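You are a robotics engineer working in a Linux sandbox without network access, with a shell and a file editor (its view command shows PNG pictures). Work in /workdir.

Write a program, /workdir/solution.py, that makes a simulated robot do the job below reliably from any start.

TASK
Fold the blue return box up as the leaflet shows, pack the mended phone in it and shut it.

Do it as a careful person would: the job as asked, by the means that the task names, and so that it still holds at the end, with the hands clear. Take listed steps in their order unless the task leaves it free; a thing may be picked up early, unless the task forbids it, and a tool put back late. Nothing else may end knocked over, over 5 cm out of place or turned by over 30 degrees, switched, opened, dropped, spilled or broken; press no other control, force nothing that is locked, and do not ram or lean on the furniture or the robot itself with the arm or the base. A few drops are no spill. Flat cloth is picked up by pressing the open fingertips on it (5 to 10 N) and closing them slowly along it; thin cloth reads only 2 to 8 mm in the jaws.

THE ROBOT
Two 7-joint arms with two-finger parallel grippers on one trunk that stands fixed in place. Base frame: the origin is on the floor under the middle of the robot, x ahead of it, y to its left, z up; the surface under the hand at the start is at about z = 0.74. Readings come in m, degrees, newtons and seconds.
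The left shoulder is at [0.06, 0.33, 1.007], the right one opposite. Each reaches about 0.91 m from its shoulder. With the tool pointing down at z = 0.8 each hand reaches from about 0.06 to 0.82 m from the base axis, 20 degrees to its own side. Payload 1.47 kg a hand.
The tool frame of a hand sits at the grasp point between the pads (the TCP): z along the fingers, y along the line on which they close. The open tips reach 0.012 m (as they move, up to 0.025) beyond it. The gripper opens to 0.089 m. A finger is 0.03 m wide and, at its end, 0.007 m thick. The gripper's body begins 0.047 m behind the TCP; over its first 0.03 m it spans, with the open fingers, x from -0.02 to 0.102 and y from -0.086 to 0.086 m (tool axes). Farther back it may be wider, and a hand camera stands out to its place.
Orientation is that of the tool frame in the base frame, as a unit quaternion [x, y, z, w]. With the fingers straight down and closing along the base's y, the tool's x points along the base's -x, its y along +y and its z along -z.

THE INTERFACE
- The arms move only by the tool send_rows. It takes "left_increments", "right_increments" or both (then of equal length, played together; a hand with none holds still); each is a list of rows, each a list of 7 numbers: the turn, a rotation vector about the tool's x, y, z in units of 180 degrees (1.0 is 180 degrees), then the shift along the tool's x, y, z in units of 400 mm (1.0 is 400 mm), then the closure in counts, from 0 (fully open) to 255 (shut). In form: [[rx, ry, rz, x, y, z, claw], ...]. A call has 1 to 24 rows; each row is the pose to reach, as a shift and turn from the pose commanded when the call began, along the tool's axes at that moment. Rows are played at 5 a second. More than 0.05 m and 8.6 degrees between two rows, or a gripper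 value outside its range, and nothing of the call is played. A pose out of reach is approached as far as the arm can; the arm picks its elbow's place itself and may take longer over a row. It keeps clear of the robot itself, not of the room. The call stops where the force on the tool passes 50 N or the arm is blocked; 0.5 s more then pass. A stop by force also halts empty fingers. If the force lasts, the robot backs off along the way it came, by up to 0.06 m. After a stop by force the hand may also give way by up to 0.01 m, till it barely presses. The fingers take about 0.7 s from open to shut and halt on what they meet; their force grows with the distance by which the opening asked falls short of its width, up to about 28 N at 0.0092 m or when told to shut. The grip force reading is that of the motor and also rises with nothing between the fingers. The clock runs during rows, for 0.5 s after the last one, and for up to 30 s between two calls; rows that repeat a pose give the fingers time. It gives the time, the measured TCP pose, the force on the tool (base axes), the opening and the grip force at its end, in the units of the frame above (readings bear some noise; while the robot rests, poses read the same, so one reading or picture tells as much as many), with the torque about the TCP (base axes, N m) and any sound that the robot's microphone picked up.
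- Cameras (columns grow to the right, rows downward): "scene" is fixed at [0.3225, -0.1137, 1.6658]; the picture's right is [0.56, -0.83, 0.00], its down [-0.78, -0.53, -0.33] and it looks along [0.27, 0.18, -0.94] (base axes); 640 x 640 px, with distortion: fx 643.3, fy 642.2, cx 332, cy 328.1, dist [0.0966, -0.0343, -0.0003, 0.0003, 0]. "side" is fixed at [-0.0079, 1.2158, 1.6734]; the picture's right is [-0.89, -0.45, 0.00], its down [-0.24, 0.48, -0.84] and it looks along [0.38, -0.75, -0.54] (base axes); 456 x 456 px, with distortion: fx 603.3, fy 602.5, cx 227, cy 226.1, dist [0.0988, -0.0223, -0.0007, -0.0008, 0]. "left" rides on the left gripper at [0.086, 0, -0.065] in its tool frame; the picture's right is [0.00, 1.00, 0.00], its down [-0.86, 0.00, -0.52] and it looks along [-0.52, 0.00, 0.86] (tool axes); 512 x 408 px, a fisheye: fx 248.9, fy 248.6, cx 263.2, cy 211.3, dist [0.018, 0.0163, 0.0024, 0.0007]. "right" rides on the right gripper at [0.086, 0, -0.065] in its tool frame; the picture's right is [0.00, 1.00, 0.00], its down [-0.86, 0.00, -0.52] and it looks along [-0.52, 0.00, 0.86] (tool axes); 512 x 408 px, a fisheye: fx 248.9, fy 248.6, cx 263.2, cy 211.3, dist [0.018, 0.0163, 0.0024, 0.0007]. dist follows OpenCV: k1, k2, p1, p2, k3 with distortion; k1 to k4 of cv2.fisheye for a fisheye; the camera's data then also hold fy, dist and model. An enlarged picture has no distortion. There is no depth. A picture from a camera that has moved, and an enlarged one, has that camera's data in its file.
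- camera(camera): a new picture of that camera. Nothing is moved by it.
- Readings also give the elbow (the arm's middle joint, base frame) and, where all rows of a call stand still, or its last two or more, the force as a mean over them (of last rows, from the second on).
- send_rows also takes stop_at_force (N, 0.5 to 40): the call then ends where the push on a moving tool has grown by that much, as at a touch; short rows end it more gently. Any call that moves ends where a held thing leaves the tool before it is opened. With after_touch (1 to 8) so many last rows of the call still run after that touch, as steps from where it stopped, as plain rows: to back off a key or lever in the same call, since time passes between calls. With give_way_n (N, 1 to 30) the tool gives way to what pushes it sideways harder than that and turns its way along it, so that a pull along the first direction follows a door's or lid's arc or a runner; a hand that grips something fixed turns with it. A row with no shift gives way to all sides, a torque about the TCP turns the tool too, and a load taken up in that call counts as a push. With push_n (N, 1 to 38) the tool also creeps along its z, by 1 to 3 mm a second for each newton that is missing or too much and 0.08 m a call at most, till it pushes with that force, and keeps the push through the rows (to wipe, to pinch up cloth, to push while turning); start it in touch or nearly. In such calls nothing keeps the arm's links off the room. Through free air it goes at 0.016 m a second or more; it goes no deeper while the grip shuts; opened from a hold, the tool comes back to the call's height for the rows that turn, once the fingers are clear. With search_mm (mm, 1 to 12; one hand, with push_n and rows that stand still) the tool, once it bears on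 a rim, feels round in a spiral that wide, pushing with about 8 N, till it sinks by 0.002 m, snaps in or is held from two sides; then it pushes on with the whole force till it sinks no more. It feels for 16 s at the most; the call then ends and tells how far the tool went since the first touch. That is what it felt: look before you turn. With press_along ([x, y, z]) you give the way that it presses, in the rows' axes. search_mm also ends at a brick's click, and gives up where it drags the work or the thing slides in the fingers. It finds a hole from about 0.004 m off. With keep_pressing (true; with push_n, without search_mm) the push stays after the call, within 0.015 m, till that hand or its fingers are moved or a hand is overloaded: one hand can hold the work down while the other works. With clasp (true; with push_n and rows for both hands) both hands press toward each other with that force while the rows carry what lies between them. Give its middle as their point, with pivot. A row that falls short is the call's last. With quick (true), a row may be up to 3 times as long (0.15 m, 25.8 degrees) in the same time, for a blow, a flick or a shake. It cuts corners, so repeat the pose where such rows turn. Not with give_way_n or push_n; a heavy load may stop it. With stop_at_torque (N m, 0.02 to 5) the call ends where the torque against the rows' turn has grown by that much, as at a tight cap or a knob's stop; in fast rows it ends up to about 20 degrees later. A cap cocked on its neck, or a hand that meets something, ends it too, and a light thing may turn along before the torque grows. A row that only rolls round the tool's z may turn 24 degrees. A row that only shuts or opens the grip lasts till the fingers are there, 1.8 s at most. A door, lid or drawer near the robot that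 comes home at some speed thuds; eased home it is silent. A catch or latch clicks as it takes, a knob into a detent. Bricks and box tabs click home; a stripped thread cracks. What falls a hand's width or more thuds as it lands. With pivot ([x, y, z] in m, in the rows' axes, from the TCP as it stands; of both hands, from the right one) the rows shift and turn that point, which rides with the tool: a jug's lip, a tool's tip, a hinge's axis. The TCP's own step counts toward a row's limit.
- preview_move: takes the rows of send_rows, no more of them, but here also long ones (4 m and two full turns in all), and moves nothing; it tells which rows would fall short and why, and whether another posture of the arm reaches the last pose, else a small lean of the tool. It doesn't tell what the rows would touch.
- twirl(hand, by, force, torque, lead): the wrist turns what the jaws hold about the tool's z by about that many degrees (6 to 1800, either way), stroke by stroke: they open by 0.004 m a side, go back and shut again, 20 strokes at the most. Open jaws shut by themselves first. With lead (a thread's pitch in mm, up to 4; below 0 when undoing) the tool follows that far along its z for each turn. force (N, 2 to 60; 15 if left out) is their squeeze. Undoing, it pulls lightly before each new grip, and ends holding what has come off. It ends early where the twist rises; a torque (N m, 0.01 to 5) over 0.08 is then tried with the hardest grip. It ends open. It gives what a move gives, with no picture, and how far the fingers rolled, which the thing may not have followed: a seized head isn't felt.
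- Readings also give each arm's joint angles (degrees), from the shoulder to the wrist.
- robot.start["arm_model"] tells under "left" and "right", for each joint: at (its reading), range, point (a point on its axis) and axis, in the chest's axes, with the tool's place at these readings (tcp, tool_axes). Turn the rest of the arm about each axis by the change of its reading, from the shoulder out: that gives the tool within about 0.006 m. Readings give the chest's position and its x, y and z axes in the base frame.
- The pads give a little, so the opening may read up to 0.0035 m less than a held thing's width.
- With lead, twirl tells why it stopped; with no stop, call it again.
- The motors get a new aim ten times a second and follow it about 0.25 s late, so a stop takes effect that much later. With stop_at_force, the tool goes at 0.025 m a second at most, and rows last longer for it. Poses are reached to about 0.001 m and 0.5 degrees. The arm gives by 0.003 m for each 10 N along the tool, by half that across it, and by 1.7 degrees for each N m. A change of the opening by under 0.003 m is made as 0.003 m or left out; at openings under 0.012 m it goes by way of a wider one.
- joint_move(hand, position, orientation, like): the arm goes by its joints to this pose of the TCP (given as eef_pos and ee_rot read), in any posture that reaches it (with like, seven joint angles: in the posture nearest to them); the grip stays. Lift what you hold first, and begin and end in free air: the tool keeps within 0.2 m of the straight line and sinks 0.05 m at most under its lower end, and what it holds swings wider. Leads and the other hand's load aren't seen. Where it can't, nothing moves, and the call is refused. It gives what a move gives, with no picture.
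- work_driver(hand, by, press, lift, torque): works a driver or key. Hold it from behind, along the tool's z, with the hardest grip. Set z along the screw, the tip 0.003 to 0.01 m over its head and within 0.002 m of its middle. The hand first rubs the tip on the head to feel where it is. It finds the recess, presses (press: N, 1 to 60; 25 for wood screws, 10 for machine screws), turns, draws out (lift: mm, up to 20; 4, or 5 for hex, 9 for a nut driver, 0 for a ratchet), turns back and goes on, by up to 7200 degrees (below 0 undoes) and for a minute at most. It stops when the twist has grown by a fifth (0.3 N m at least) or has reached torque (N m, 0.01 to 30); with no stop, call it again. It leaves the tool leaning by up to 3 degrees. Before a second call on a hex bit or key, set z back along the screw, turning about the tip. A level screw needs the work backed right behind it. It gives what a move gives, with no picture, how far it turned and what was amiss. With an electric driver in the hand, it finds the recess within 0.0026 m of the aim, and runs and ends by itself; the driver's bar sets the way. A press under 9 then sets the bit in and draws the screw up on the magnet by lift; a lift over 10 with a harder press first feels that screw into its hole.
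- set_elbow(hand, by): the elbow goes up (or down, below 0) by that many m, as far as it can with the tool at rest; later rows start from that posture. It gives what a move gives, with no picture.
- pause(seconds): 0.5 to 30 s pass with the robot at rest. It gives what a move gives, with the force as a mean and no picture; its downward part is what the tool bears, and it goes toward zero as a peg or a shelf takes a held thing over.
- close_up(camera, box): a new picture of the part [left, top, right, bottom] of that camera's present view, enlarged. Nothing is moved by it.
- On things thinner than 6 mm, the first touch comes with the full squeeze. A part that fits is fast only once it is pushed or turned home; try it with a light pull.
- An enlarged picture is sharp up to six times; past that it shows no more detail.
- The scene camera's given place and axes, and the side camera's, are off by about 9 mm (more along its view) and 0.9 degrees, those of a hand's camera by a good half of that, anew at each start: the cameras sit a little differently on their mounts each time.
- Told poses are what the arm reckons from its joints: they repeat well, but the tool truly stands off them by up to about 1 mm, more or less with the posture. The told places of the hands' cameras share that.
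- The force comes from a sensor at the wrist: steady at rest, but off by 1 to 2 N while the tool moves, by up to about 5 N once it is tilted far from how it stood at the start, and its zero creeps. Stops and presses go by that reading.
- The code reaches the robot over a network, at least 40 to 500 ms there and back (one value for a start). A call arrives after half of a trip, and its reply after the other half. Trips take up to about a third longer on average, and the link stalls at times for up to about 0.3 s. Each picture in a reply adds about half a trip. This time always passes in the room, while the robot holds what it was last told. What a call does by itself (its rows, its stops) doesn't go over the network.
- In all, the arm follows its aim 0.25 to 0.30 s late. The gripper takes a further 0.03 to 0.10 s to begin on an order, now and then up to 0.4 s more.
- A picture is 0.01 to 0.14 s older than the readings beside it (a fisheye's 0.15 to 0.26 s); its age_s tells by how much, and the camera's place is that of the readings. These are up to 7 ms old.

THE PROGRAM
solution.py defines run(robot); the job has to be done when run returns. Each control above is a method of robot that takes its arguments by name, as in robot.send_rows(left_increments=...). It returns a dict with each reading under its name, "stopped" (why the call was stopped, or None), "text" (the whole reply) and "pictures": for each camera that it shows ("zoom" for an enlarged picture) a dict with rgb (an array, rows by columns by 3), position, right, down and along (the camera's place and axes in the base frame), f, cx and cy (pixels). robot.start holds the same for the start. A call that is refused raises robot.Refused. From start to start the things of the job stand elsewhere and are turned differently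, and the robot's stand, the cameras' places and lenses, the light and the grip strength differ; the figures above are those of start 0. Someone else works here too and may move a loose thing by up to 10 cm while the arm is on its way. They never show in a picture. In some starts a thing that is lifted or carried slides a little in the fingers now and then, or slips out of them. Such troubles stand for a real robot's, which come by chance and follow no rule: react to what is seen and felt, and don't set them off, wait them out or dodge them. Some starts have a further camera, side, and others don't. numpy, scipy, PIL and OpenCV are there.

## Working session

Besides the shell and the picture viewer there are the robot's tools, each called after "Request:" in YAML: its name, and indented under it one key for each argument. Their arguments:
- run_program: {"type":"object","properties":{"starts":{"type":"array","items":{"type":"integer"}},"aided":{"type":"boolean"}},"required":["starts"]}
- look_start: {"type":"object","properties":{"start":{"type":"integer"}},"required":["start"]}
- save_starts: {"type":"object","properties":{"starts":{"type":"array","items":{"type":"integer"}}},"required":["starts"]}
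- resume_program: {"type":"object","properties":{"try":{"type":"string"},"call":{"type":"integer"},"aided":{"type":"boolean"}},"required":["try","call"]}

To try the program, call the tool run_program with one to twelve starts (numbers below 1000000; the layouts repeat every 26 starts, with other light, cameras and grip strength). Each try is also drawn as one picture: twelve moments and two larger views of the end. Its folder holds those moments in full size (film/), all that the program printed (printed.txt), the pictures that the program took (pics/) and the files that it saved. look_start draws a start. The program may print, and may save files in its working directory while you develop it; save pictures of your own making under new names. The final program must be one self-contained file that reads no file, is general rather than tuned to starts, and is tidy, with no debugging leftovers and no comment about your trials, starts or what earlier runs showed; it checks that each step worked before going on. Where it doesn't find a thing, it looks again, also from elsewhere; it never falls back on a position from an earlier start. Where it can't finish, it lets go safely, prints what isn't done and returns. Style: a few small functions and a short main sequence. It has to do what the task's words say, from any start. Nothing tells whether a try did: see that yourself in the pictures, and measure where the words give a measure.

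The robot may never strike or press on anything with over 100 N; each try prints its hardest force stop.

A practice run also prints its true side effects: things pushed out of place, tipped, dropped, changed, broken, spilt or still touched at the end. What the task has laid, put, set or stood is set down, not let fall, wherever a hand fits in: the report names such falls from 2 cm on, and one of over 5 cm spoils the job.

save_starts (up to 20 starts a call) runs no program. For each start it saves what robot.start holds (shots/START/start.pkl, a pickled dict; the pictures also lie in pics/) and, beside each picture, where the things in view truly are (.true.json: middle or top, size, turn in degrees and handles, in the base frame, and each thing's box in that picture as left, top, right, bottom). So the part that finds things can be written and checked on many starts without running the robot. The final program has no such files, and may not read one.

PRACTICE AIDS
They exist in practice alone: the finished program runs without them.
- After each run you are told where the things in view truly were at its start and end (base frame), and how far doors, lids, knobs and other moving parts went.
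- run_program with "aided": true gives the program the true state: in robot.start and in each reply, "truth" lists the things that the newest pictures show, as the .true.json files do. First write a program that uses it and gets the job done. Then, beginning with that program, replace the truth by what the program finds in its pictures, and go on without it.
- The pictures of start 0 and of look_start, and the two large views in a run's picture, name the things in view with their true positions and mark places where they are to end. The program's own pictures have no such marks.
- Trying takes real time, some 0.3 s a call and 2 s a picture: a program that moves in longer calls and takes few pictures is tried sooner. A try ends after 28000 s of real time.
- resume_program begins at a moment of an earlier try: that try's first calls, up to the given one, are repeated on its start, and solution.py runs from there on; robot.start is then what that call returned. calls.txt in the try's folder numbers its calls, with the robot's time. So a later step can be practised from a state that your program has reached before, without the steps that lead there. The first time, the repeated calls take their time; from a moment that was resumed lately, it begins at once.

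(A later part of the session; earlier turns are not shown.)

```bash
cd /workdir && cat src/b_blank.py src/b_eyes.py
```

```text
def cut_blank():
    """The panels of the flat blank by name: parent, direction and distance of the hinge, and outline."""
    def both(half):
        return half + [(-x, y) for x, y in half[::-1]]

    panels = {
        'floor': (None, None, 0, both([(99.8, -57.9), (99.8, 57.9)])),
        'front wall': ('floor', (0, -1), 56.4, both([(4, -94.5), (9, -98.5), (11, -105), (96.5, -105), (96.5, -55)])),
        'back wall': ('floor', (0, 1), 56.4, both([(96.5, 55), (96.5, 106.2)])),
        'lid': ('back wall', (0, 1), 104.7, both([(89, 103.5), (89, 217)])),
        'tuck flap': ('lid', (0, 1), 214.3, both([(83.7, 213), (83.7, 239), (79.5, 249.5), (71.5, 256.5), (62, 259.3)]))}
    ear = [(95, 60), (145, 60), (149, 64), (149, 87.5), (124, 101.7), (95, 103.3)]
    for side, sign in (('left', -1), ('right', 1)):
        for name, parent, hinge, outline in (
                ('front ear', 'front wall', 95, [(x, -y) for x, y in ear]),
                ('back ear', 'back wall', 95, ear),
                ('outer wall', 'floor', 98.3, [(97, -58.4), (148.2, -58.4), (148.2, 58.4), (97, 58.4)]),
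                ('wall top', side + ' outer wall', 146.2, [(144.9, -54.5), (154.7, -54.5), (154.7, 54.5), (144.9, 54.5)]),
                ('inner wall', side + ' wall top', 153.2, [(152, -54.4), (201.7, -51.7), (201.7, 51.7), (152, 54.4)]),
                ('lid wing', 'lid', 87, [(86, 107.2), (99, 111.7), (113, 126.6), (127.6, 155.5), (127.6, 196.4), (86, 210.6)])):
            panels[f'{side} {name}'] = (parent, (sign, 0), hinge, [(sign * x, y) for x, y in outline])
    return panels


PANELS = cut_blank()
NAMES = list(PANELS)
STATE = ['x', 'y', 'z', 'yaw', 'tilt', 'roll'] + NAMES[1:]


class Card:
    """The blank as a jointed model; its state gives the floor's place and the angle of each other panel's hinge."""

    def __init__(self):
        self.masks = np.zeros((len(NAMES), 600, 600), np.uint8)
        self.turned_by = np.zeros((len(NAMES), len(NAMES) + 2), bool)
        self.turned_by[:, :3] = True
        borders = []
        for k, (parent, _, _, outline) in enumerate(PANELS.values()):
            outline = np.array(outline, np.float32)
            cv2.fillPoly(self.masks[k], [np.int32((outline + 300) * 16)], 1, shift=4)
            if parent:
                self.turned_by[k] = self.turned_by[NAMES.index(parent)]
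                self.turned_by[k, k + 2] = True
            for a, b in zip(outline, np.roll(outline, -1, axis=0)):
                length = np.linalg.norm(b - a)
                outward = np.array([b[1] - a[1], a[0] - b[0]]) / length * np.sign(cv2.contourArea(outline, True))
                borders += [(k, *(a + (b - a) * s / length), *outward) for s in np.arange(length % 5 / 2 + 2.5, length - 2, 5)]
        borders = np.array(borders)
        self.owner, self.border, self.outward = borders[:, 0].astype(int), borders[:, 1:3], borders[:, 3:]
        self.cut = ~self.covers((self.border + 1.5 * self.outward)[None]).any(0)
        grid = np.mgrid[-300:300:8, -300:300:8].reshape(2, -1).T
        self.inside = grid[self.covers(grid[None]).any(0)]

    def covers(self, points):
        """For each panel, whether it covers these points of the flat blank."""
        index = np.clip(np.rint(points + 300), 0, 599).astype(int)
        return self.masks[np.arange(len(NAMES))[:, None], index[..., 1], index[..., 0]] > 0

    def fold(self, state):
        """Each panel's axes and origin, and each joint's axis and pivot."""
        origin, level = state[:3] + 1.5 * UP, turn(UP, state[3])
        back, axes = origin + 56.4 * level[:, 1], level @ turn([-1, 0, 0], state[4]) @ turn([0, 1, 0], state[5])
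        frames, joints = [(axes, back - 56.4 * axes[:, 1])], [(UP, origin), (-level[:, 0], back), (axes[:, 1], back)]
        for (parent, way, distance, _), angle in zip(list(PANELS.values())[1:], state[6:]):
            axes, origin = frames[NAMES.index(parent)]
            axis, pivot = axes @ [way[1], -way[0], 0], origin + axes[:, :2] @ way * distance
            swing = turn(axis, angle)
            frames.append((swing @ axes, pivot + swing @ (origin - pivot)))
            joints.append((axis, pivot))
        return [np.array(column) for column in (*zip(*frames), *zip(*joints))]

    def place(self, state, points):
        """Where points of the flat blank are in this state."""
        axes, origins, _, _ = self.fold(state)
        points = np.asarray(points, float)
        owner = self.covers(points[None]).argmax(0)
        return np.einsum('nij,nj->ni', axes[owner, :, :2], points) + origins[owner]

    def contour(self, view, axes, origins):
        """The border points at which this view should show blue ending: points, outward normals, owners, mm a pixel."""
        eyes = np.einsum('pji,pj->pi', axes, view.eye - origins)
        faces = 1.5 * np.sign(eyes[:, 2])
        own = axes[self.owner]
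        points = np.einsum('nij,nj->ni', own, np.c_[self.border, faces[self.owner]]) + origins[self.owner]
        outward = np.einsum('nij,nj->ni', own[:, :, :2], self.outward)
        rays = points - view.eye
        normals = np.cross(rays, np.cross(outward, own[:, :, 2]))
        normals *= (np.sign((normals * outward).sum(1)) / np.linalg.norm(normals, axis=1))[:, None]
        scale = np.linalg.norm(rays, axis=1) / view.lens['f']

        def depths(pixels):
            ways = (rays + pixels * scale[:, None] * normals) @ axes
            far = (faces - eyes[:, 2])[:, None] / ways[..., 2]
            hit = self.covers(eyes[:, None, :2] + far[..., None] * ways[..., :2])
            return np.where(hit & (far > 0), far, np.inf)

        inner, outer = depths(-3), depths(3).min(0)
        brown = self.cut & ((outward * rays).sum(1) < 0) & (np.abs((own[:, :, 2] * normals).sum(1)) > 0.8 * scale)
        bare = inner[self.owner, np.arange(len(points))] < inner.min(0) + 0.002
        keep = bare & (np.isinf(outer) | brown & (outer > 1.02)) & view.sees(points)
        return points[keep], normals[keep], self.owner[keep], scale[keep]


CARD = Card()


CAMERAS = ['scene', 'left', 'right']
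BLEED = {'scene': 0.12, 'left': 0.45, 'right': 0.45}      # pixels by which the bright table eats into the dark card
MOUNT_LEEWAY = {'scene': [10, 10, 15, 1, 1, 1], 'left': [5, 5, 5, 0.6, 0.6, 0.6], 'right': [5, 5, 5, 0.6, 0.6, 0.6]}
FLAT_LEEWAY = np.r_[50, 50, 0.05, 20, 0.02, 0.02, np.full(len(NAMES) - 1, 0.05)]
LEEWAY = np.r_[20, 20, 0.3, 10, 0.5, 0.3, np.full(len(NAMES) - 1, 2.5)]
SPANS = (16, 11, 7, 4, 3, 2)


def colour_cast(picture):
    """The tinge of a camera and of the light, from the bright part of a picture that shows mostly the pale table."""
    pixels = picture['rgb'].reshape(-1, 3)
    pixels = pixels[pixels.max(1) < 250]
    white = np.median(pixels[pixels.sum(1) > np.percentile(pixels.sum(1), 70)], axis=0)
    return white / white.mean()


class View:
    """One picture, with its colours and its camera's place corrected."""

    def __init__(self, camera, picture, cast, mount):
        self.camera, self.lens = camera, picture
        red, green, blue = cv2.split(cv2.GaussianBlur(np.float32(picture['rgb'] / cast), (0, 0), 0.7))
        self.tint, self.blue = blue - red, (blue - red) / (red + green + blue + 30)
        self.red = (red - np.maximum(green, blue)) / (red + green + blue + 30)
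        self.mount(mount)

    def mount(self, correction):
        axes = np.array([self.lens[axis] for axis in ('right', 'down', 'along')])
        self.eye = 1000 * np.array(self.lens['position']) + correction[:3] @ axes
        self.axes = turn(correction[3:], 1).T @ axes

    def project(self, points):
        x, y, z = np.moveaxis((points - self.eye) @ self.axes.T, -1, 0)
        k, radius = self.lens['dist'], np.hypot(x, y) + 1e-9
        angle = np.minimum(np.arctan2(radius, z), 1.5)
        if self.lens['model'] == 'fisheye':
            bent = angle * np.polyval([*k[::-1], 1], angle ** 2)
            x, y = x * bent / radius, y * bent / radius
        else:
            square = np.minimum(np.tan(angle), 1) ** 2
            x, y, bend = x * square ** 0.5 / radius, y * square ** 0.5 / radius, np.polyval([k[4], k[1], k[0], 1], square)
            x, y = (x * bend + 2 * k[2] * x * y + k[3] * (square + 2 * x * x), y * bend + 2 * k[3] * x * y + k[2] * (square + 2 * y * y))
        return np.stack([self.lens['f'] * x + self.lens['cx'], self.lens['fy'] * y + self.lens['cy']], -1)

    def sees(self, points):
        pixels, size = self.project(points), np.array(self.blue.shape[::-1])
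        lit = self.lens['model'] != 'fisheye' or np.linalg.norm(pixels - size / 2, axis=-1) < 0.52 * size[0]
        return np.all((pixels > 4) & (pixels < size - 5), axis=-1) & lit

    def sample(self, image, pixels):
        return cv2.remap(image, pixels.astype(np.float32), None, cv2.INTER_LINEAR, borderMode=cv2.BORDER_REPLICATE)

    def edges(self, points, normals, scale, span):
        """How far along its normal the blue ends at each point, within about span; nan where it does not."""
        if not len(points):
            return np.zeros(0)
        step, offsets = np.maximum(scale, span / 9), np.arange(-12, 13)
        start = self.project(points)
        pixels = start[:, None] + offsets[:, None] * (self.project(points + normals * step[:, None]) - start)[:, None]
        tint, blue = self.sample(self.tint, pixels), self.sample(self.blue, pixels)
        fall = tint[:, 1:-3] - tint[:, 3:-1]
        ends = (blue[:, :-4] > 0.12) & (blue[:, 4:] < np.minimum(0.5 * blue[:, :-4], blue[:, :-4] - 0.1))
        ends = ends[:, 1:-1] & (fall[:, 1:-1] >= np.maximum(fall[:, :-2], fall[:, 2:])) & (fall[:, 1:-1] > 4)
        best = np.where(ends, np.abs(offsets[3:-3]), 99).argmin(1)
        before, peak, after = (fall[np.arange(len(best)), best + k] for k in range(3))
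        found = (best - 9 + 0.5 * (after - before) / (2 * peak - before - after + 1e-6).clip(1e-6)) * step + BLEED[self.camera] * scale
        return np.where(ends.any(1) & (np.abs(found) < np.maximum(span, 2 * scale)), found, np.nan)


def agreement(views, state, span):
    """How many of the model's border points lie on an edge in these views, and how many there are."""
    axes, origins, _, _ = CARD.fold(state)
    hits = count = 0
    for view in views:
        points, normals, _, scale = CARD.contour(view, axes, origins)
        off = view.edges(points, normals, scale, 2 * span)
        hits, count = hits + np.nansum(np.exp(-(off / np.maximum(span, scale)) ** 2)), count + len(off)
    return hits, count


def equations(views, state, span):
    """The normal equations that draw the model onto the edges, for a change of the state and of the mounts."""
    axes, origins, joints, pivots = CARD.fold(state)
    normal = pull = 0
    for view in views:
        points, normals, owner, scale = CARD.contour(view, axes, origins)
        off = view.edges(points, normals, scale, span)
        points, normals, owner, scale, off = (a[np.isfinite(off)] for a in (points, normals, owner, scale, off))
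        mounts = np.zeros((len(off), len(CAMERAS), 6))
        mounts[:, CAMERAS.index(view.camera)] = np.c_[-normals @ view.axes.T, np.radians(np.cross(normals, points - view.eye)) @ view.axes.T]
        turns = np.radians(np.einsum('nji,ni->nj', np.cross(joints, points[:, None] - pivots), normals)) * CARD.turned_by[owner]
        slope = np.c_[normals, turns, mounts.reshape(len(off), 6 * len(CAMERAS))]
        spread = np.hypot(0.5 * scale, span / 5)
        weight = 0.2 / (spread ** 2 + off ** 2 / 2) / (1 + (off / spread / 3) ** 2)
        normal, pull = normal + slope.T @ (weight[:, None] * slope), pull + slope.T @ (weight * off)
    return normal, pull


def fit(views, state, leeway, spans, mounts=None):
    """Fit the model to the views, looking for edges within each span in turn; given mounts, these are corrected too."""
    guess, size = np.r_[state, np.zeros(6 * len(CAMERAS))], len(state)
    leeway = np.r_[leeway, np.concatenate([MOUNT_LEEWAY[camera] if mounts else np.full(6, 1e-4) for camera in CAMERAS])]
    values = guess.copy()
    for span in spans:
        normal, pull = equations(views, values[:size], span)
        values += np.linalg.solve(normal + np.diag(leeway ** -2), pull + (guess - values) / leeway ** 2)
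        if mounts:
            mounts.update(zip(CAMERAS, values[size:].reshape(-1, 6)))
            for view in views:
                view.mount(mounts[view.camera])
    return values[:size]


def search(views, state):
    """The few places on the table where the model, folded as it is, covers most blue."""
    cell, corner = 6, np.array([0, -560, TABLE])
    grid = np.stack([*np.mgrid[:190, :190] * cell, np.zeros((190, 190))], -1) + corner
    shape = CARD.place(np.r_[np.zeros(6), state[6:]], CARD.inside)
    levels = np.rint(shape[:, 2] / 24)
    maps = {level: np.mean([(view.sample(view.blue, view.project(grid + 24 * level * UP)) > 0.12) * view.sees(grid + 24 * level * UP)
                            for view in views], axis=0, dtype=np.float32) for level in np.unique(levels)}
    found = []
    for yaw in range(-180, 180, 6):
        cells, cover = np.rint(shape @ turn(UP, yaw)[:2].T / cell).astype(int) + 50, 0
        for level, blue in maps.items():
            stamp = np.zeros((101, 101), np.float32)
            np.add.at(stamp, tuple(cells[levels == level].T), 1)
            cover = cover + cv2.filter2D(blue, -1, stamp, borderType=cv2.BORDER_CONSTANT)
        found.append((cover.max(), *grid.reshape(-1, 3)[cover.argmax()], yaw))
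    peaks = [this for k, this in enumerate(found) if this >= max(found[k - 1], found[(k + 1) % len(found)])]
    return [np.r_[place[1:], 0, 0, state[6:]] for place in sorted(peaks, reverse=True)[:4]]


def merit(views, state):
    hits, count = agreement(views, state, 1.5)
    return hits - 0.3 * count


def share(views, state, span=1.5):
    hits, count = agreement(views, state, span)
    return hits / (count + 20)


def follow(views, state, changes):
    """The model fitted to the views, with each expected change tried as done, part done and not done."""
    goal, leeway = state.copy(), LEEWAY.copy()
    groups = [[STATE.index(name) for name in change] for change in changes]
    for group, change in zip(groups, changes):
        goal[group], leeway[group] = list(change.values()), 12
    best = fit(views, goal, leeway, SPANS)
    for group in groups:
        trials = [(merit(views, best) + 5, best)]
        for k in (0, 0.35, 0.7, 1.2):
            start = np.r_[best[:4], np.where(leeway > 10, best, goal)[4:]]
            start[group] = (state + k * (goal - state))[group]
            trial = fit(views, start, leeway, SPANS)
            trials.append((merit(views, trial), trial))
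        best = max(trials, key=lambda trial: trial[0])[1]
    return best


def red_slabs(view):
    """The red patches on the table in this view: how far each is from the phone's size, its middle and its heading."""
    cell, corner = 1.5, np.array([100, -520, TABLE + 10])
    grid = np.stack([*np.mgrid[:560, :620] * cell, np.zeros((560, 620))], -1) + corner
    red = ((view.sample(view.red, view.project(grid)) > 0.14) & view.sees(grid)).astype(np.uint8)
    for outline in cv2.findContours(cv2.morphologyEx(red, cv2.MORPH_CLOSE, np.ones((7, 7))), cv2.RETR_EXTERNAL, cv2.CHAIN_APPROX_SIMPLE)[0]:
        corners = cv2.boxPoints(cv2.minAreaRect(outline))[:, ::-1] * cell + corner[:2]
        short, long = sorted((corners[1] - corners[0], corners[2] - corners[1]), key=np.linalg.norm)
        misfit = abs(np.linalg.norm(long) - 119) + 2 * abs(np.linalg.norm(short) - 51)
        yield misfit, np.r_[corners.mean(0), TABLE], np.degrees(np.arctan2(long[1], long[0]))


class Eyes:
    """Keeps track of the box and the phone with the scene camera and the two hand cameras."""

    def __init__(self, rig):
        self.rig, self.state, self.changes = rig, np.zeros(len(STATE)), []
        self.mounts = {camera: np.zeros(6) for camera in CAMERAS}
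        self.casts = {camera: colour_cast(rig.robot.start['pictures'][camera]) for camera in CAMERAS}
        self.lay = self.seen = None

    def look(self, cameras=CAMERAS):
        self.rig.note(self.rig.robot.pause(seconds=0.5))
        return [View(camera, self.rig.robot.camera(camera=camera)['pictures'][camera], self.casts[camera], self.mounts[camera])
                for camera in cameras]

    def look_from(self, hand, point, heading):
        self.rig.go(hand, *self.rig.swing(hand, point, heading, 0))
        return self.look([hand])

    def find_blank(self, views):
        return max((fit(views, place, FLAT_LEEWAY, SPANS) for place in search(views, self.state)), key=lambda state: merit(views, state))

    def calibrate(self):
        """Find the flat blank, and from several views of it how the cameras really sit."""
        park(self.rig, 12)
        first = self.look(['scene'])
        for _ in range(3):
            self.mounts, views = {camera: np.zeros(6) for camera in CAMERAS}, []
            x, y, _ = CARD.place(self.find_blank(self.look(['scene'])), [MIDDLE[:2]])[0]
            for hand, side in SIDE.items():
                for ahead, out, height, heading in ((-130, 130, 170, 90), (25, 150, 110, 45), (15, 0, 200, 0), (-110, -10, 130, -80)):
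                    views += self.look_from(hand, [np.clip(x, 400, 700) + ahead, y / 3 + out * side, TABLE + height], heading * side)
                withdraw(self.rig)
                park(self.rig, 12)
            views += self.look(['scene'])
            self.state = fit(views, self.find_blank(views[-1:]), FLAT_LEEWAY, (60, 50, 40, 30, 22, *SPANS, 2), self.mounts)
            if min(share([view], self.state) for view in views) > 0.35:
                first[0].mount(self.mounts['scene'])
                self.lay = CARD.place(self.find_blank(first), [MIDDLE[:2]])[0]
                return
        raise Trouble('the blank was not found')

    def expect(self, *changes):
        """Note what the last moves should have done to the box, for the next look to test."""
        self.changes += changes

    def box(self):
        if self.seen and self.seen[0] is self.rig.read:
            return self.seen[1]
        views = self.look()
        state = follow(views, self.state, self.changes)
        if share(views, state) < 0.55:
            expected = {name: value for change in self.changes for name, value in change.items()}
            folded = np.array([expected.get(name, value) for name, value in zip(STATE, self.state)])
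            places = [fit(views, place, LEEWAY, SPANS) for place in search(views, folded) if abs(wrap(place[3] - folded[3])) < 120]
            place = max([state] + places, key=lambda place: merit(views, place))
            hinges = [change for change in self.changes if 'x' not in change]
            state = max(state, follow(views, np.r_[place[:4], self.state[4:]], hinges), key=lambda state: merit(views, state))
        if share(views, state) < 0.3:
            raise Trouble('the box was lost from sight')
        for name in ['x', 'y', 'yaw', *(name for change in self.changes for name in change)]:
            self.state[STATE.index(name)] = state[STATE.index(name)]
        self.changes, self.seen = [], (self.rig.read, Box(state[0], state[1], wrap(state[3]), state))
        return self.seen[1]

    def phone(self):
        """The phone's middle on the table and the heading of its long side."""
        views = self.look()
        for lookout in (np.r_[self.state[:2], TABLE] + [20, -40, 240], [400, -250, TABLE + 240], [620, -200, TABLE + 240], None):
            misfit, *found = min((slab for view in views for slab in red_slabs(view)), key=lambda slab: slab[0], default=[99])
            if misfit < 40:
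                return found
            if lookout is not None:
                withdraw(self.rig)
                views = self.look_from('right', lookout, 0)
        raise Trouble('the phone was not found')
```

```bash
cd /workdir && cat src/c_place.py src/d_fold.py src/e_sides.py
```

```text
def stroke(rig, eyes, box, by, shift):
    """Press two fingertips on the flat blank and turn and slide it about its middle."""
    middle, arms = box.at(MIDDLE), {}
    ring = 24 * np.array([[cos(a), sin(a)] for a in range(0, 360, 45)])
    for hand in SIDE:
        outward = SIDE[hand] * turn(UP, -by / 2)[:, 1]
        arms[hand] = next(r * outward for r in range(125, 0, -5)
                          if CARD.covers((box.local(middle + r * outward)[:2] + ring)[None]).any(0).sum() == len(ring) or r <= 80)

    def pose(hand, angle, slide, z=4):
        return tips_at(middle + slide + turn(UP, angle) @ arms[hand] + UP * z, pointing_down(angle - by / 2), 0)

    rig.move({hand: [pose(hand, 0, 0, 45)] for hand in SIDE})
    if np.linalg.norm(eyes.box().at(MIDDLE) - middle) > 8:
        return
    rig.move({hand: [pose(hand, 0, 0, 12), pose(hand, 0, 0)] for hand in SIDE})
    with suppress(Trouble):
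        rig.move({hand: [pose(hand, 0, 0)] * 4 + [pose(hand, a, 0) for a in np.linspace(0, by, 7)[1:]] + [pose(hand, by, shift)] * 2
                  for hand in SIDE}, step=12, push_n=7)
    log(rig, f'stroke {by:.0f} {shift} F={rig.force("left")[2]:.1f} {rig.force("right")[2]:.1f}', None, 'x')
    rig.rise(SIDE, 45)


def is_square(box, depth):
    return abs(box.yaw) < 5 and np.linalg.norm(box.at(MIDDLE) - [depth, 50, TABLE]) < 18


def square_up(rig, eyes, depth):
    """Bring the flat blank in front of the robot with its lid to the left."""
    park(rig, 4, depth)
    for _ in range(10):
        box = eyes.box()
        if is_square(box, depth):
            return
        shift = np.array([depth, 50, TABLE]) - box.at(MIDDLE)
        stroke(rig, eyes, box, np.clip(-1.6 * box.yaw, -60, 60) * (np.linalg.norm(shift) < 45), 1.2 * shift)


def phone_pose(point, heading, z, width):
    """Fingertips at this height across the phone; far out the tool leans so that the arm reaches."""
    away = (point - [60, -330, 0]) * [1, 1, 0]
    distance = np.linalg.norm(away)
    axes = turn(np.cross(away / distance, UP), np.clip((distance - 700) / 6, 0, 15)) @ pointing_down(heading)
    span = max(width, 50)
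    return tips_at([point[0], point[1], TABLE + z + abs(axes[2, 1]) * span / 2], axes, span)[:2] + (width,)


def take_phone(rig, eyes):
    """Grip the phone across its middle and lift it just off the table."""
    seen = eyes.phone()
    for _ in range(4):
        point, heading = seen[0], 10 + wrap(seen[1] - 10, 180)
        rig.go('right', rig.shifted('right', UP * max(TABLE + 110 - rig.tips('right')[2], 0)),
               phone_pose(point, heading, 110, 84), phone_pose(point, heading, 60, 84))
        seen = eyes.phone()
        if np.linalg.norm(seen[0] - point) < 10 and abs(wrap(seen[1] - heading, 180)) < 10:
            break
    else:
        raise Trouble('the phone does not lie still')
    point, heading = seen[0], heading + wrap(seen[1] - heading, 180)
    rig.go('right', phone_pose(point, heading, 26, 84))
    if rig.go('right', phone_pose(point, heading, 5, 84), stop_at_force=5) and rig.tips('right')[2] > TABLE + 13:
        raise Trouble('the fingers do not get down beside the phone')
    rig.go('right', phone_pose(point, heading, 5, 56), *[phone_pose(point, heading, 5, 30)] * 2, gape=10)
    rig.go('right', phone_pose(point, heading, 17, 30), step=8, laden=True)
    log(rig, f'phone {rig.width("right"):.1f}', Lane(Box(*point[:2], 0), 'right'), 'x')
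    if not 44 < rig.width('right') < 54:
        raise Trouble('the phone is not in the fingers')


def set_phone(rig, way, floor):
    """Carry the phone through these (point, heading, height) and set it down on a floor of this height."""
    point, heading, _ = way[-1]
    lost = rig.go('right', *[phone_pose(*stop, 30) for stop in way], phone_pose(point, heading, floor + 17, 30), step=25, laden=True)
    if lost or rig.width('right') < 44:
        raise Trouble('the phone slipped out of the fingers')
    rig.go('right', phone_pose(point, heading, floor + 2, 30), stop_at_force=2.5)
    log(rig, 'set down', Lane(Box(*point[:2], 0), 'right'), 'x')


def is_clear(phone):
    point, heading = phone
    return point[1] + 59 * abs(sin(heading)) + 25 * abs(cos(heading)) < -240


def clear_phone(rig, eyes, depth):
    """Lay the phone to the right of the room that the blank needs."""
    park(rig, 6)
    take_phone(rig, eyes)
    set_phone(rig, [(np.array([depth + 20, -295, TABLE]), 0, 17)], 0)


def hold(rig, lane, s, force, lean, above):
    """Keep the card pressed on the table with shut fingertips."""
    hand = lane.hand
    rig.go(hand, lane.pose(s, 75, lean), lane.pose(s, above, lean))
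    toward = np.array([60, 330 * SIDE[hand], 0]) - rig.tips(hand) * [1, 1, 0]
    if above > 9:
        rig.go(hand, *[rig.aim[hand]] * 8, push_n=force / 2)
    rig.go(hand, *[rig.aim[hand]] * 9, push_n=force, keep_pressing=True, along=0.4 * toward / np.linalg.norm(toward) - UP)
    log(rig, 'hold', lane, K)


def raise_edge(rig, lane, edge, force, path):
    """Catch a flat panel's edge with one finger pad and swing it up, so that it stays a little raised.

    The path gives how far inward and upward the pad goes, and the tool's lean."""
    hand = lane.hand

    def pad(s, z, lean=6):
        return lane.pose(s, z, lean, 45, 1)

    rig.go(hand, pad(edge + 8, 80), pad(edge + 8, 7), step=25)
    rig.rest(hand)
    zero, z = rig.force(hand), -1
    for _ in range(6):
        rig.go(hand, *[pad(edge + 8, z)] * 3, step=4)
        excess = (rig.force(hand) - zero)[2] - 3
        log(rig, f'table {z:.1f}', lane, K, 1)
        if abs(excess) < 1.5:
            break
        z += excess / 2
    s = edge - force / 2
    for _ in range(6):
        rig.go(hand, *[pad(s, z)] * 3, step=3)
        felt = rig.force(hand) - zero
        missing = force + 0.3 * felt[2] - felt @ lane.out
        log(rig, f'edge {s:.1f}', lane, K, 1)
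        if missing < 1:
            break
        s -= min(missing * 0.7, 3.5)
    z = lane.where(rig, 1)[1]
    rig.go(hand, *[pad(s - inward, z + up, lean) for inward, up, lean in path], step=7)
    log(rig, 'lifted', lane, K, 1)
    s, z = lane.where(rig, 1)
    rig.go(hand, pad(s + 20, z + 12, 30), lane.pose(edge + 25, max(z + 12, 50), 35), step=15)


def slip_under(rig, lane, edge, depth, lean):
    """Put the shut fingertips under a raised edge."""
    rig.go(lane.hand, lane.pose(edge + 25, 55, lean), lane.pose(edge + 20, 18, lean), step=20)
    rig.settle(lane.hand)
    rig.go(lane.hand, lane.pose(edge + 18, 6, lean), step=10)
    log(rig, 'rest', lane, K)
    rig.go(lane.hand, lane.pose(edge - depth, 6, lean), step=8)


def behind(lane, hinge, radius, angle, lean, base=1.5):
    """The pose in which the shut fingertips bear on the outside of a panel that stands at this angle."""
    return lane.pose(hinge + radius * cos(angle) + 1.5 * sin(angle) + 6.5 * cos(lean),
                     base + radius * sin(angle) - 1.5 * cos(angle) - 6.5 * sin(lean), lean)


def crease(rig, lane, angle, lean, radius):
    """Push an upright long wall over to this angle, let the fold set, and back away."""
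    hand, goal = lane.hand, behind(lane, 56.4, radius, angle, lean)
    rig.go(hand, behind(lane, 56.4, radius, 85, lean), step=12)
    rig.go(hand, *[behind(lane, 56.4, radius, a, lean) for a in np.linspace(85, angle, 20)], goal, step=10)
    for _ in range(4):
        log(rig, 'over', lane, K)
        lag = goal[0] - rig.pose(hand)[0]
        if np.linalg.norm(lag) < 1.2:
            break
        rig.go(hand, *[rig.shifted(hand, lag)] * 2, step=4)
    rig.note(rig.robot.pause(seconds=12))
    log(rig, 'held', lane, K)
    rig.go(hand, *[behind(lane, 56.4, radius, a, lean) for a in (125, 105, 90)], lane.pose(112, 35, lean), step=12)


def raise_front(rig, eyes):
    """Prise the front edge off the table, then overbend the front wall so that it stands by itself."""
    box = eyes.box()
    left, right = Lane(box, 'left', -32), Lane(box, 'right', -32)
    park(rig, 10, box.centre[0])
    if box.angles['front wall'] < 35:
        hold(rig, left, 82, 18, 15, 9)
        raise_edge(rig, right, 104.5, 6, ((3, 28, 10), (10.5, 55, 15), (23, 80, 19), (35, 96, 23), (48, 110, 26)))
        eyes.expect({'tilt': 11, 'back wall': 11})
        box = eyes.box()
        left, right = Lane(box, 'left', -32), Lane(box, 'right', -32)
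        if box.height((40, -104)) < 15:
            raise Trouble('the front edge slipped off the finger')
        slip_under(rig, right, 104.5, 10, 35)
        rig.rise(['left'], 45)
        hold(rig, left, -8, 15, 35, 25)
    else:
        hold(rig, left, -8, 15, 35, 25)
        slip_under(rig, right, 104.5, 0, 35)
    rig.go('right', *[behind(right, 56.4, 36, a, 35) for a in (35, 50, 65, 80)], step=10)
    eyes.expect({'front wall': 70}, {'tilt': 4})
    crease(rig, Lane(eyes.box(), 'right', -32), 150, 35, 36)
    eyes.expect({'front wall': 88, 'left front ear': -18, 'right front ear': -18}, {'tilt': 13})


def raise_back(rig, eyes):
    """Swing the lid up and overbend the back wall so that it stands by itself."""
    box = eyes.box()
    left, right = Lane(box, 'left', -15), Lane(box, 'right', -15)
    park(rig, -6, box.centre[0])
    rig.move({'left': [left.pose(290, 120, 35)], 'right': [right.pose(120, 100, 30), right.pose(15, 100, 15)]})
    hold(rig, right, 16, 13, 15, 25)
    eyes.expect({'tilt': 0})
    box = eyes.box()
    left = Lane(box, 'left', -15)
    if box.angles['back wall'] < 45:
        slip_under(rig, left, 260, 14, 45)
        rig.go('left', *[behind(left, 56.4, np.interp(a, [60, 88], [186, 165]), a, 50) for a in (8, 15, 22, 30, 40, 50, 60, 70, 80, 88)], step=25)
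        log(rig, 'lid up', left, K)
        eyes.expect({'back wall': 80, 'lid': 9})
        left = Lane(eyes.box(), 'left', -15)
    else:
        rig.go('left', left.pose(230, 45, 48), left.pose(112, 30, 48), behind(left, 56.4, 49, 55, 48), step=20)
    crease(rig, left, 138, 48, 49)
    rig.go('left', left.pose(230, 45, 48), step=25)
    eyes.expect({'back wall': 77}, {'lid': -21})


def swivel(rig, eyes, box, goal):
    """Slide and turn the box to the goal by the wall that the right hand holds."""
    by, (point, axes, _) = wrap(goal.yaw - box.yaw), rig.aim['right']
    rig.go('right', *[(box.centre + k * (goal.centre - box.centre) + turn(UP, k * by) @ (point - box.centre), turn(UP, k * by) @ axes, 0)
                      for k in np.linspace(0, 1, 13)[1:]], step=25)
    eyes.expect({'x': goal.centre[0], 'y': goal.centre[1], 'yaw': box.angles['yaw'] + by})


def is_at(box, goal):
    return abs(wrap(box.yaw - goal.yaw)) < 6 and np.linalg.norm(box.centre - goal.centre) < 22


def turn_by_front(rig, eyes, goal):
    """Take the upright front wall from above and turn the box by it."""
    box = eyes.box()
    grip, axes = box.at((-60, -58, 18)), pointing_down(box.yaw)
    park(rig, 2, box.centre[0])
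    rig.go('right', *rig.swing('right', grip + 75 * UP, box.yaw, 45))
    rig.go('right', tips_at(grip, axes, 45), step=20)
    rig.go('right', tips_at(grip, axes, 0), gape=12)
    log(rig, f'pinched {rig.width("right"):.1f}', None, K)
    swivel(rig, eyes, box, goal)


def fold_ear(rig, lane, end):
    """Sweep an ear in well past square; end is +1 for the front wall's ear and -1 for the back wall's."""
    def pose(s, inward, z=17):
        return lane.pose(s, z, 50, v=end * (56.4 - inward))

    back = -66 if end > 0 else -48
    rig.go(lane.hand, pose(165, back, 65), pose(150, back, 25), pose(123, back), step=25)
    rig.go(lane.hand, *[pose(*p) for p in ((123, -5), (120, 10), (113, 25), (101, 36), (85, 38), (76, 37), (70, 36))], step=10)
    log(rig, 'ear', lane, K)
    rig.note(rig.robot.pause(seconds=5))
    rig.go(lane.hand, pose(76, 37, 15), pose(85, 38, 13), pose(101, 36, 11), pose(113, 32, 10), pose(130, 30, 12), pose(160, 30, 65), step=12)
    log(rig, 'off', lane, K)


def roll_wall(rig, lane, curled):
    """Stand the outer wall up, roll the inner wall over the ears and pinch it home.

    The inner fingertip first bears close to the fold, so that both of its creases bend."""
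    hand = lane.hand

    def tip(*points):
        return [lane.pose(s, z, lean, width, -1) for s, z, lean, width in points]

    rig.go(hand, lane.pose(225, 100, 35), lane.pose(225, 30, 35), lane.pose(210, 18, 35), step=25)
    way = ((135, 9), (124, 26), (108, 38), (103, 46), (98, 58)) if curled else ((187, 9), (178, 22), (156, 39), (130, 55), (113, 61), (98, 62))
    rig.go(hand, *[lane.pose(s, z, 35) for s, z in way], step=12)
    log(rig, 'rising', lane, K, -1)
    rig.go(hand, *[rig.aim[hand]] * 10, push_n=20, along=rig.aim[hand][1][:, 2], keep_pressing=True)
    log(rig, 'peak', lane, K, -1)
    s, z = lane.where(rig)
    rig.go(hand, *tip((s, z, 20, 0), *[(s - 2, z - 2, 5, 0)] * 5), swing=4, push_n=20, along=rig.aim[hand][1][:, 2])
    log(rig, 'corner', lane, K, -1)
    rig.bear(hand)
    rig.go(hand, *tip((86, 49, 0, 0), (83, 50, -8, 8), (80, 51, -8, 32), (77, 50, -6, 52), (62, 42, 0, 57)), step=4, gape=5)
    log(rig, 'astride', lane, K, -1)
    rig.bear(hand)
    rig.go(hand, *tip((58, 33, 0, 53), (60, 22, 0, 44)), step=5)
    log(rig, 'half', lane, K, -1)
    rig.go(hand, *tip((65, 14, 0, 39), (69, 9, 0, 35)), step=5)
    log(rig, 'rolled', lane, K, -1)
    rig.go(hand, *tip((77, 8, 0, 28), (83, 8, 0, 21), (89, 10, 0, 12)), step=4, gape=4)
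    log(rig, 'closing', lane, K)
    rig.go(hand, *[lane.pose(95, 11)] * 3, step=3)
    log(rig, 'closed', lane, K)
    rig.go(hand, lane.pose(95, 11, 0, 36), gape=6)
    rig.go(hand, lane.pose(95, 70, 0, 36), step=20)
    log(rig, 'free', lane, K)


def press_top(rig, lane):
    rig.go(lane.hand, lane.pose(91, 66), *[lane.pose(91, 42)] * 3, step=5)
    log(rig, 'pressed', lane, K)
    rig.go(lane.hand, lane.pose(95, 66))


def clamp_back(rig, lane):
    """Pinch the end of the back wall, which stands it upright, and press the box on the table."""
    hand = lane.hand
    rig.go(hand, *rig.swing(hand, lane.pose(200, 120, v=-58)[0], lane.skew - 90 * SIDE[hand], 50))
    rig.go(hand, lane.crosswise(170, 70, 58, 50, -58), lane.crosswise(82, 18, 58, 50, -58), step=20)
    log(rig, 'astride', lane, K)
    rig.go(hand, lane.crosswise(82, 18, 58, 0, -56.4), gape=8)
    rig.go(hand, *[lane.crosswise(82, 15, 58, 0, -56.4)] * 3, step=3)
    log(rig, 'clamped', lane, K)


def hold_side(rig, lane):
    """Pinch a finished side wall and press it on the table."""
    rig.go(lane.hand, *rig.swing(lane.hand, lane.pose(95, 85)[0], lane.skew, 36))
    rig.go(lane.hand, lane.pose(95, 24, 0, 36), step=20)
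    rig.go(lane.hand, lane.pose(95, 24), *[lane.pose(95, 20)] * 3, gape=10)
    log(rig, 'holds', lane, K)


def part(hand, name):
    """The name of the panel that lies on this hand's side while the lid is toward the robot."""
    return f'{OTHER[hand]} {name}'


def fold_side(rig, eyes, hand):
    """Fold the two ears on this hand's side in and lock the side wall over them, while the other hand holds the box."""
    box, ears = eyes.box(), {1: part(hand, 'front ear'), -1: part(hand, 'back ear')}
    outer, top, inner = (part(hand, name) for name in ('outer wall', 'wall top', 'inner wall'))
    park(rig, 22 if hand == 'right' else 6, box.centre[0])
    (clamp_back if hand == 'right' else hold_side)(rig, Lane(box, OTHER[hand]))
    eyes.expect({'back wall': 90})
    rig.go(hand, *rig.swing(hand, Lane(box, hand).pose(190, 130)[0], Lane(box, hand).skew, 0))
    box = eyes.box()
    if box.angles[outer] < 30:
        for end, ear in ears.items():
            if box.angles[ear] < 65:
                fold_ear(rig, Lane(box, hand), end)
                eyes.expect({ear: 83})
        box = eyes.box()
        if min(box.angles[ear] for ear in ears.values()) < 65:
            raise Trouble('an ear does not stay in')
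        if box.height((200 * SIDE[hand], 0)) < 22:
            raise_edge(rig, Lane(box, hand), 201.5, 5, ((2, 10, 9), (6.5, 20, 13), (14, 30, 22), (25, 40, 32), (37, 50, 35), (49, 60, 35), (62, 70, 32)))
            eyes.expect({outer: 10, top: 9, inner: 20})
            box = eyes.box()
        if box.height((200 * SIDE[hand], 0)) < 22:
            raise Trouble('the side wall slipped off the finger')
    lane, clicks = Lane(box, hand, -12), rig.clicks
    eyes.expect({outer: 90, top: 90, inner: 90}, {ear: 90 for ear in ears.values()})
    if box.angles[outer] < 83:
        roll_wall(rig, lane, box.angles[outer] > 30)
    if rig.clicks < clicks + 2:
        press_top(rig, lane)
```

```bash
cd /workdir && cat src/z_dev.py mk.sh dev/sum.py dev/ed.py; cat dev/mock.py; ls runs | tail -5
```

```text
# ---- dev helpers
np.set_printoptions(suppress=True, precision=1, linewidth=160)
TRUTH = {}; K = None
import builtins, pickle, inspect
_log = open('log.txt', 'w', buffering=1)
def print(*a, **k):
    builtins.print(*a, **k, file=_log)
    if str(a[0]).startswith(('Not done', 'The box')): builtins.print(*a, **k)
_trace = open('trace.txt', 'w', buffering=1)
SHORT = STATE[:6] + [''.join(w[0] for w in n.split()) for n in NAMES[1:]]
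_note = Rig.note
def _noted(self, reply):
    for t in reply.get('truth', []) or []:
        TRUTH[t['name'].replace('blue return box ', '')] = t
    if reply.get('stopped') and 'as much as was asked' not in reply['stopped']:
        print('  STOP', reply['stopped'][:130 if 'left the tool' not in reply['stopped'] else 58], *([reply['left_ft_force'], reply['right_ft_force']] if 'limit' in reply['stopped'] else []))
    _trace.write(' '.join(f'{x:.0f}' for x in [reply['time'], *[v for h in SIDE for v in (*(1000 * np.array(reply[h + '_eef_pos'])), *(1000 * np.array(reply[h + '_elbow'])), *reply[h + '_joint angles'])]]) + '\n')
    if reply.get('heard'): print('  HEARD', repr(reply['heard']))
    return _note(self, reply)
Rig.note = _noted
def truth_state(T):
    t = T['blue return box']; s = np.r_[1000 * np.array(t['centre'][:2]), TABLE, t['yaw'], t['tilt'], 0, [T[n]['now'] if n in T else 0 for n in NAMES[1:]]]
    if t['tilt'] > 1 and 'back wall' in T: s[:2] = (np.array(T['back wall']['pivot']) * 1000 - turn(UP, t['yaw']) @ [0, 56.4, 0])[:2]
    return s
def brief(s): return f'[{s[0]:.0f},{s[1]:.0f},{wrap(s[3]):.0f}] ' + ' '.join(f'{n}={a:.0f}' for n, a in list(zip(SHORT, s))[4:] if abs(a) > 3)
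def errs(s):
    if not TRUTH: return ''
    t = truth_state(TRUTH); e = s - t
    return f'| err ({e[0]:.1f},{e[1]:.1f},{wrap(e[3]):.1f}) ' + ' '.join(f'{n}={a:.0f}/{b:.0f}' for n, a, b in list(zip(SHORT, s, t))[4:] if abs(a - b) > 5)
def log(rig, tag, lane=None, keys=None, pad=0):
    s = f"{rig.read['time']:.0f}s {tag}"
    if lane:
        f = rig.force(lane.hand); a, z = lane.where(rig, pad)
        s += f" s={a:.1f} z={z:.1f} w={rig.width(lane.hand):.0f} F=({f @ lane.out:.1f},{f @ lane.ahead:.1f},{f[2]:.1f})"
    print(s, brief(truth_state(TRUTH)) if TRUTH and not tag.startswith('==') else '')
_look, _box, _phone, _calibrate, _count = Eyes.look, Eyes.box, Eyes.phone, Eyes.calibrate, [0]
def _looked(self, cameras=CAMERAS):
    self.views = views = _look(self, cameras)
    pics = {v.camera: dict(v.lens, rgb=cv2.imencode('.png', v.lens['rgb'])[1]) for v in views}
    pickle.dump(dict(tag='<'.join(f.function for f in inspect.stack(0)[1:5] if f.function[0] != '_'), pics=pics, truth=dict(TRUTH), time=self.rig.read['time'],
                     state=self.state.copy(), changes=list(self.changes), mounts=dict(self.mounts), casts=self.casts, lay=self.lay), open(f'look{_count[0]:03d}.pkl', 'wb')); _count[0] += 1
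    return views
def _boxed(self):
    n = _count[0]; b = _box(self)
    if _count[0] > n: print(f'{self.rig.read["time"]:.0f}s LOOK{n} {share(self.views, b.state):.2f}', brief(b.state), errs(b.state))
    return b
def _phoned(self):
    p = _phone(self); t = TRUTH.get('mended phone')
    print(f'{self.rig.read["time"]:.0f}s PHONE{_count[0] - 1}', p[0][:2], f'{wrap(p[1], 180):.0f}', *(['| err', p[0][:2] - 1000 * np.array(t['centre'][:2]), f'{wrap(p[1] - t["yaw"] - 90, 180):.0f}'] if t else []))
    return p
def _calibrated(self):
    _calibrate(self); print(f'{self.rig.read["time"]:.0f}s == CALIB{_count[0]}', brief(self.state), errs(self.state), 'lay', self.lay[:2])
Eyes.look, Eyes.box, Eyes.phone, Eyes.calibrate = _looked, _boxed, _phoned, _calibrated


def resumed(robot, look, first, last=99, aims=None, then=None):
    """Go on from a moment of an earlier try; look is a pickled look from before that moment."""
    d = pickle.load(open(look, 'rb')); rig = Rig(robot); robot.start.setdefault('pictures', {}).update({c: dict(p, rgb=cv2.imdecode(p['rgb'], 1)) for c, p in pickle.load(open(look, 'rb'))['pics'].items()}); eyes = Eyes(rig)
    eyes.state, eyes.changes, eyes.mounts, eyes.lay = d['state'], d['changes'], d['mounts'], d['lay']
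    eyes.casts = d.get('casts', eyes.casts)
    for h, w in (aims or {}).items(): rig.aim[h] = (*rig.pose(h), w)
    try:
        if then: then(rig, eyes)
        for i, step in enumerate(plan(rig, eyes)):
            if first <= i <= last: see_to(rig, eyes, *step)
    except Trouble as t:
        withdraw(rig); print('Not done:', t)
#!/bin/sh
cd /workdir; cat src/[a-y]_*.py src/z_dev.py "$@" > solution.py; python3 -m py_compile solution.py
import sys,glob,re,os; sys.path.insert(0,'/workdir/dev')
import pickle,numpy as np, ik as I
m=pickle.load(open('/workdir/shots/0/start.pkl','rb'))['arm_model']['right']
for d in sorted(glob.glob('/workdir/runs/'+sys.argv[1]+'*')):
    if not os.path.exists(d+'/log.txt'): continue
    T=np.loadtxt(d+'/trace.txt',ndmin=2); L=open(d+'/log.txt').read().splitlines()
    M=np.array([r[18]-110*abs(I.fk(m,r[20:27])[3][3][1])+105 for r in T]); M[T[:,0]<5]=0
    ends=[float(l.split('s')[0]) for l in L if '==' in l]+[1e9]; seg=np.searchsorted(ends,T[:,0])
    print('--',os.path.basename(d),f'end {T[-1,0]:.0f}s elbow:',' '.join(f'{k}:{M[seg==k].min():.0f}' for k in np.unique(seg) if M[seg==k].min()<-335),
          'minshare',min([float(l.split()[2]) for l in L if ' LOOK' in l]+[1]),'clicks',sum(l.count('click') for l in L if 'HEARD' in l))
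    t=''
    for l in L:
        if re.match(r'\d+s',l): t=l.split()[0]
        if 'left the tool' in l or re.search(r'== .*\([01]\) $',l) or l.strip()=="HEARD 'click, click'": continue
        if re.search('==|TROUBLE|STOP|HEARD|Not done',l): print('   ',t*(l[0]==' '),re.sub(r'; the commanded.*one|\(the readings.*stop\)','',l)[:190])
def sub(p,*pairs):
    p='/workdir/src/'+p; s=open(p).read()
    for a,b in pairs:
        assert s.count(a)==1,(a,s.count(a)); s=s.replace(a,b)
    open(p,'w').write(s)
"""Kinematic stand-in for the robot: catches slips in the code and rows that are too long."""
import pickle, json, glob, os, sys, tempfile, runpy, numpy as np
from scipy.spatial.transform import Rotation
class Robot:
    class Refused(Exception): pass
    def __init__(self, n=9):
        self.start = pickle.load(open(f'/workdir/shots/{n}/start.pkl', 'rb')); T = {}
        for f in glob.glob(f'/workdir/shots/{n}/pics/*.true.json'):
            d = json.load(open(f))
            for t in (d if isinstance(d, list) else d.get('things', d)): T[t['name']] = t
        self.start['truth'] = list(T.values()); self.s = dict(self.start); self.n = 0
    def reply(self, dt):
        self.s = dict(self.s, time=self.s['time'] + dt, stopped=None, pictures={}); self.n += 1; return self.s
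    def send_rows(self, left_increments=None, right_increments=None, **o):
        self.s = dict(self.s)
        for h, rows in (('left', left_increments), ('right', right_increments)):
            if rows is None: continue
            assert 1 <= len(rows) <= 24; json.dumps(rows); json.dumps(o); a = np.array([[0] * 7] + rows, float)
            assert np.linalg.norm(np.diff(a[:, 3:6], axis=0), axis=1).max() * 400 <= 50
            r = Rotation.from_rotvec(a[:, :3] * np.pi); assert np.degrees((r[:-1].inv() * r[1:]).magnitude()).max() <= 8.6
            R = Rotation.from_quat(self.s[h + '_ee_rot'])
            self.s[h + '_eef_pos'] = (self.s[h + '_eef_pos'] + R.apply(a[-1, 3:6] * .4)).tolist(); self.s[h + '_ee_rot'] = (R * r[-1]).as_quat().tolist()
            w = .0888 * (1 - a[-1, 6] / 255); self.s[h + '_gripper_width'] = .05 if abs(w - .03) < 1e-4 else w; n = len(rows)
        return self.reply(n / 5 + .5)
    def joint_move(self, hand, position, orientation, like=None):
        json.dumps([position, orientation, like]); self.s = dict(self.s, **{hand + '_eef_pos': position, hand + '_ee_rot': orientation}); return self.reply(3)
    def pause(self, seconds): return self.reply(seconds)
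    def camera(self, camera): return dict(pictures={camera: self.start['pictures'][camera]}, stopped=None, text='')
Robot.skip = True
def fake(r, lay=560, phone=(500, 0, 30)):
    os.chdir(tempfile.mkdtemp()); g = {}; exec(compile(open('/workdir/solution.py').read(), 'solution.py', 'exec'), g)
    E = g['Eyes']; S = g['STATE']; P = [np.array([*phone[:2], 740.]), phone[2]]; n = [0]
    def calibrate(self):
        self.find_blank = lambda v: np.r_[lay, 45, 740, np.zeros(19)]; self.look = lambda c=0: [g['View']('scene', r.start['pictures']['scene'], np.ones(3), np.zeros(6))]
        g['share'] = lambda *a: 1; g['fit'] = lambda v, s, *a: s
        real(self)
    def box(self):
        for c in self.changes:
            for k, v in c.items(): self.state[S.index(k)] = v
            if 'left outer wall' in c and c['left outer wall'] > 50 or 'right outer wall' in c and c['right outer wall'] > 50: self.rig.clicks += 2
        self.changes = []; return g['Box'](self.state[0], self.state[1], self.state[3], self.state.copy())
    def set_phone(rig, way, floor):
        sp(rig, way, floor); P[:] = way[-1][:2]
    def stroke(rig, eyes, b, by, shift):
        st(rig, eyes, b, by, shift); eyes.state[:2] += shift[:2] / 1.2; yaw = (50, -50, 0)[n[0]]; n[0] += 1
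        m = g['Box'](*eyes.state[:2], eyes.state[3]).at(g['MIDDLE']); eyes.state[3] = yaw; eyes.state[:3] = m - g['turn'](g['UP'], yaw) @ g['MIDDLE']
    real, sp, st = E.calibrate, g['set_phone'], g['stroke']; g['set_phone'], g['stroke'] = set_phone, stroke
    E.calibrate, E.box, E.phone = calibrate, box, lambda self: P
    return g
if __name__ == '__main__':
    r = Robot(); fake(r)['run'](r); print('mock ok', r.n, 'calls', round(r.s['time']), 's'); os.system('grep -h "TROUBLE" log.txt')
084_start29
084_start30
084_start32
084_start34
084_start35
```

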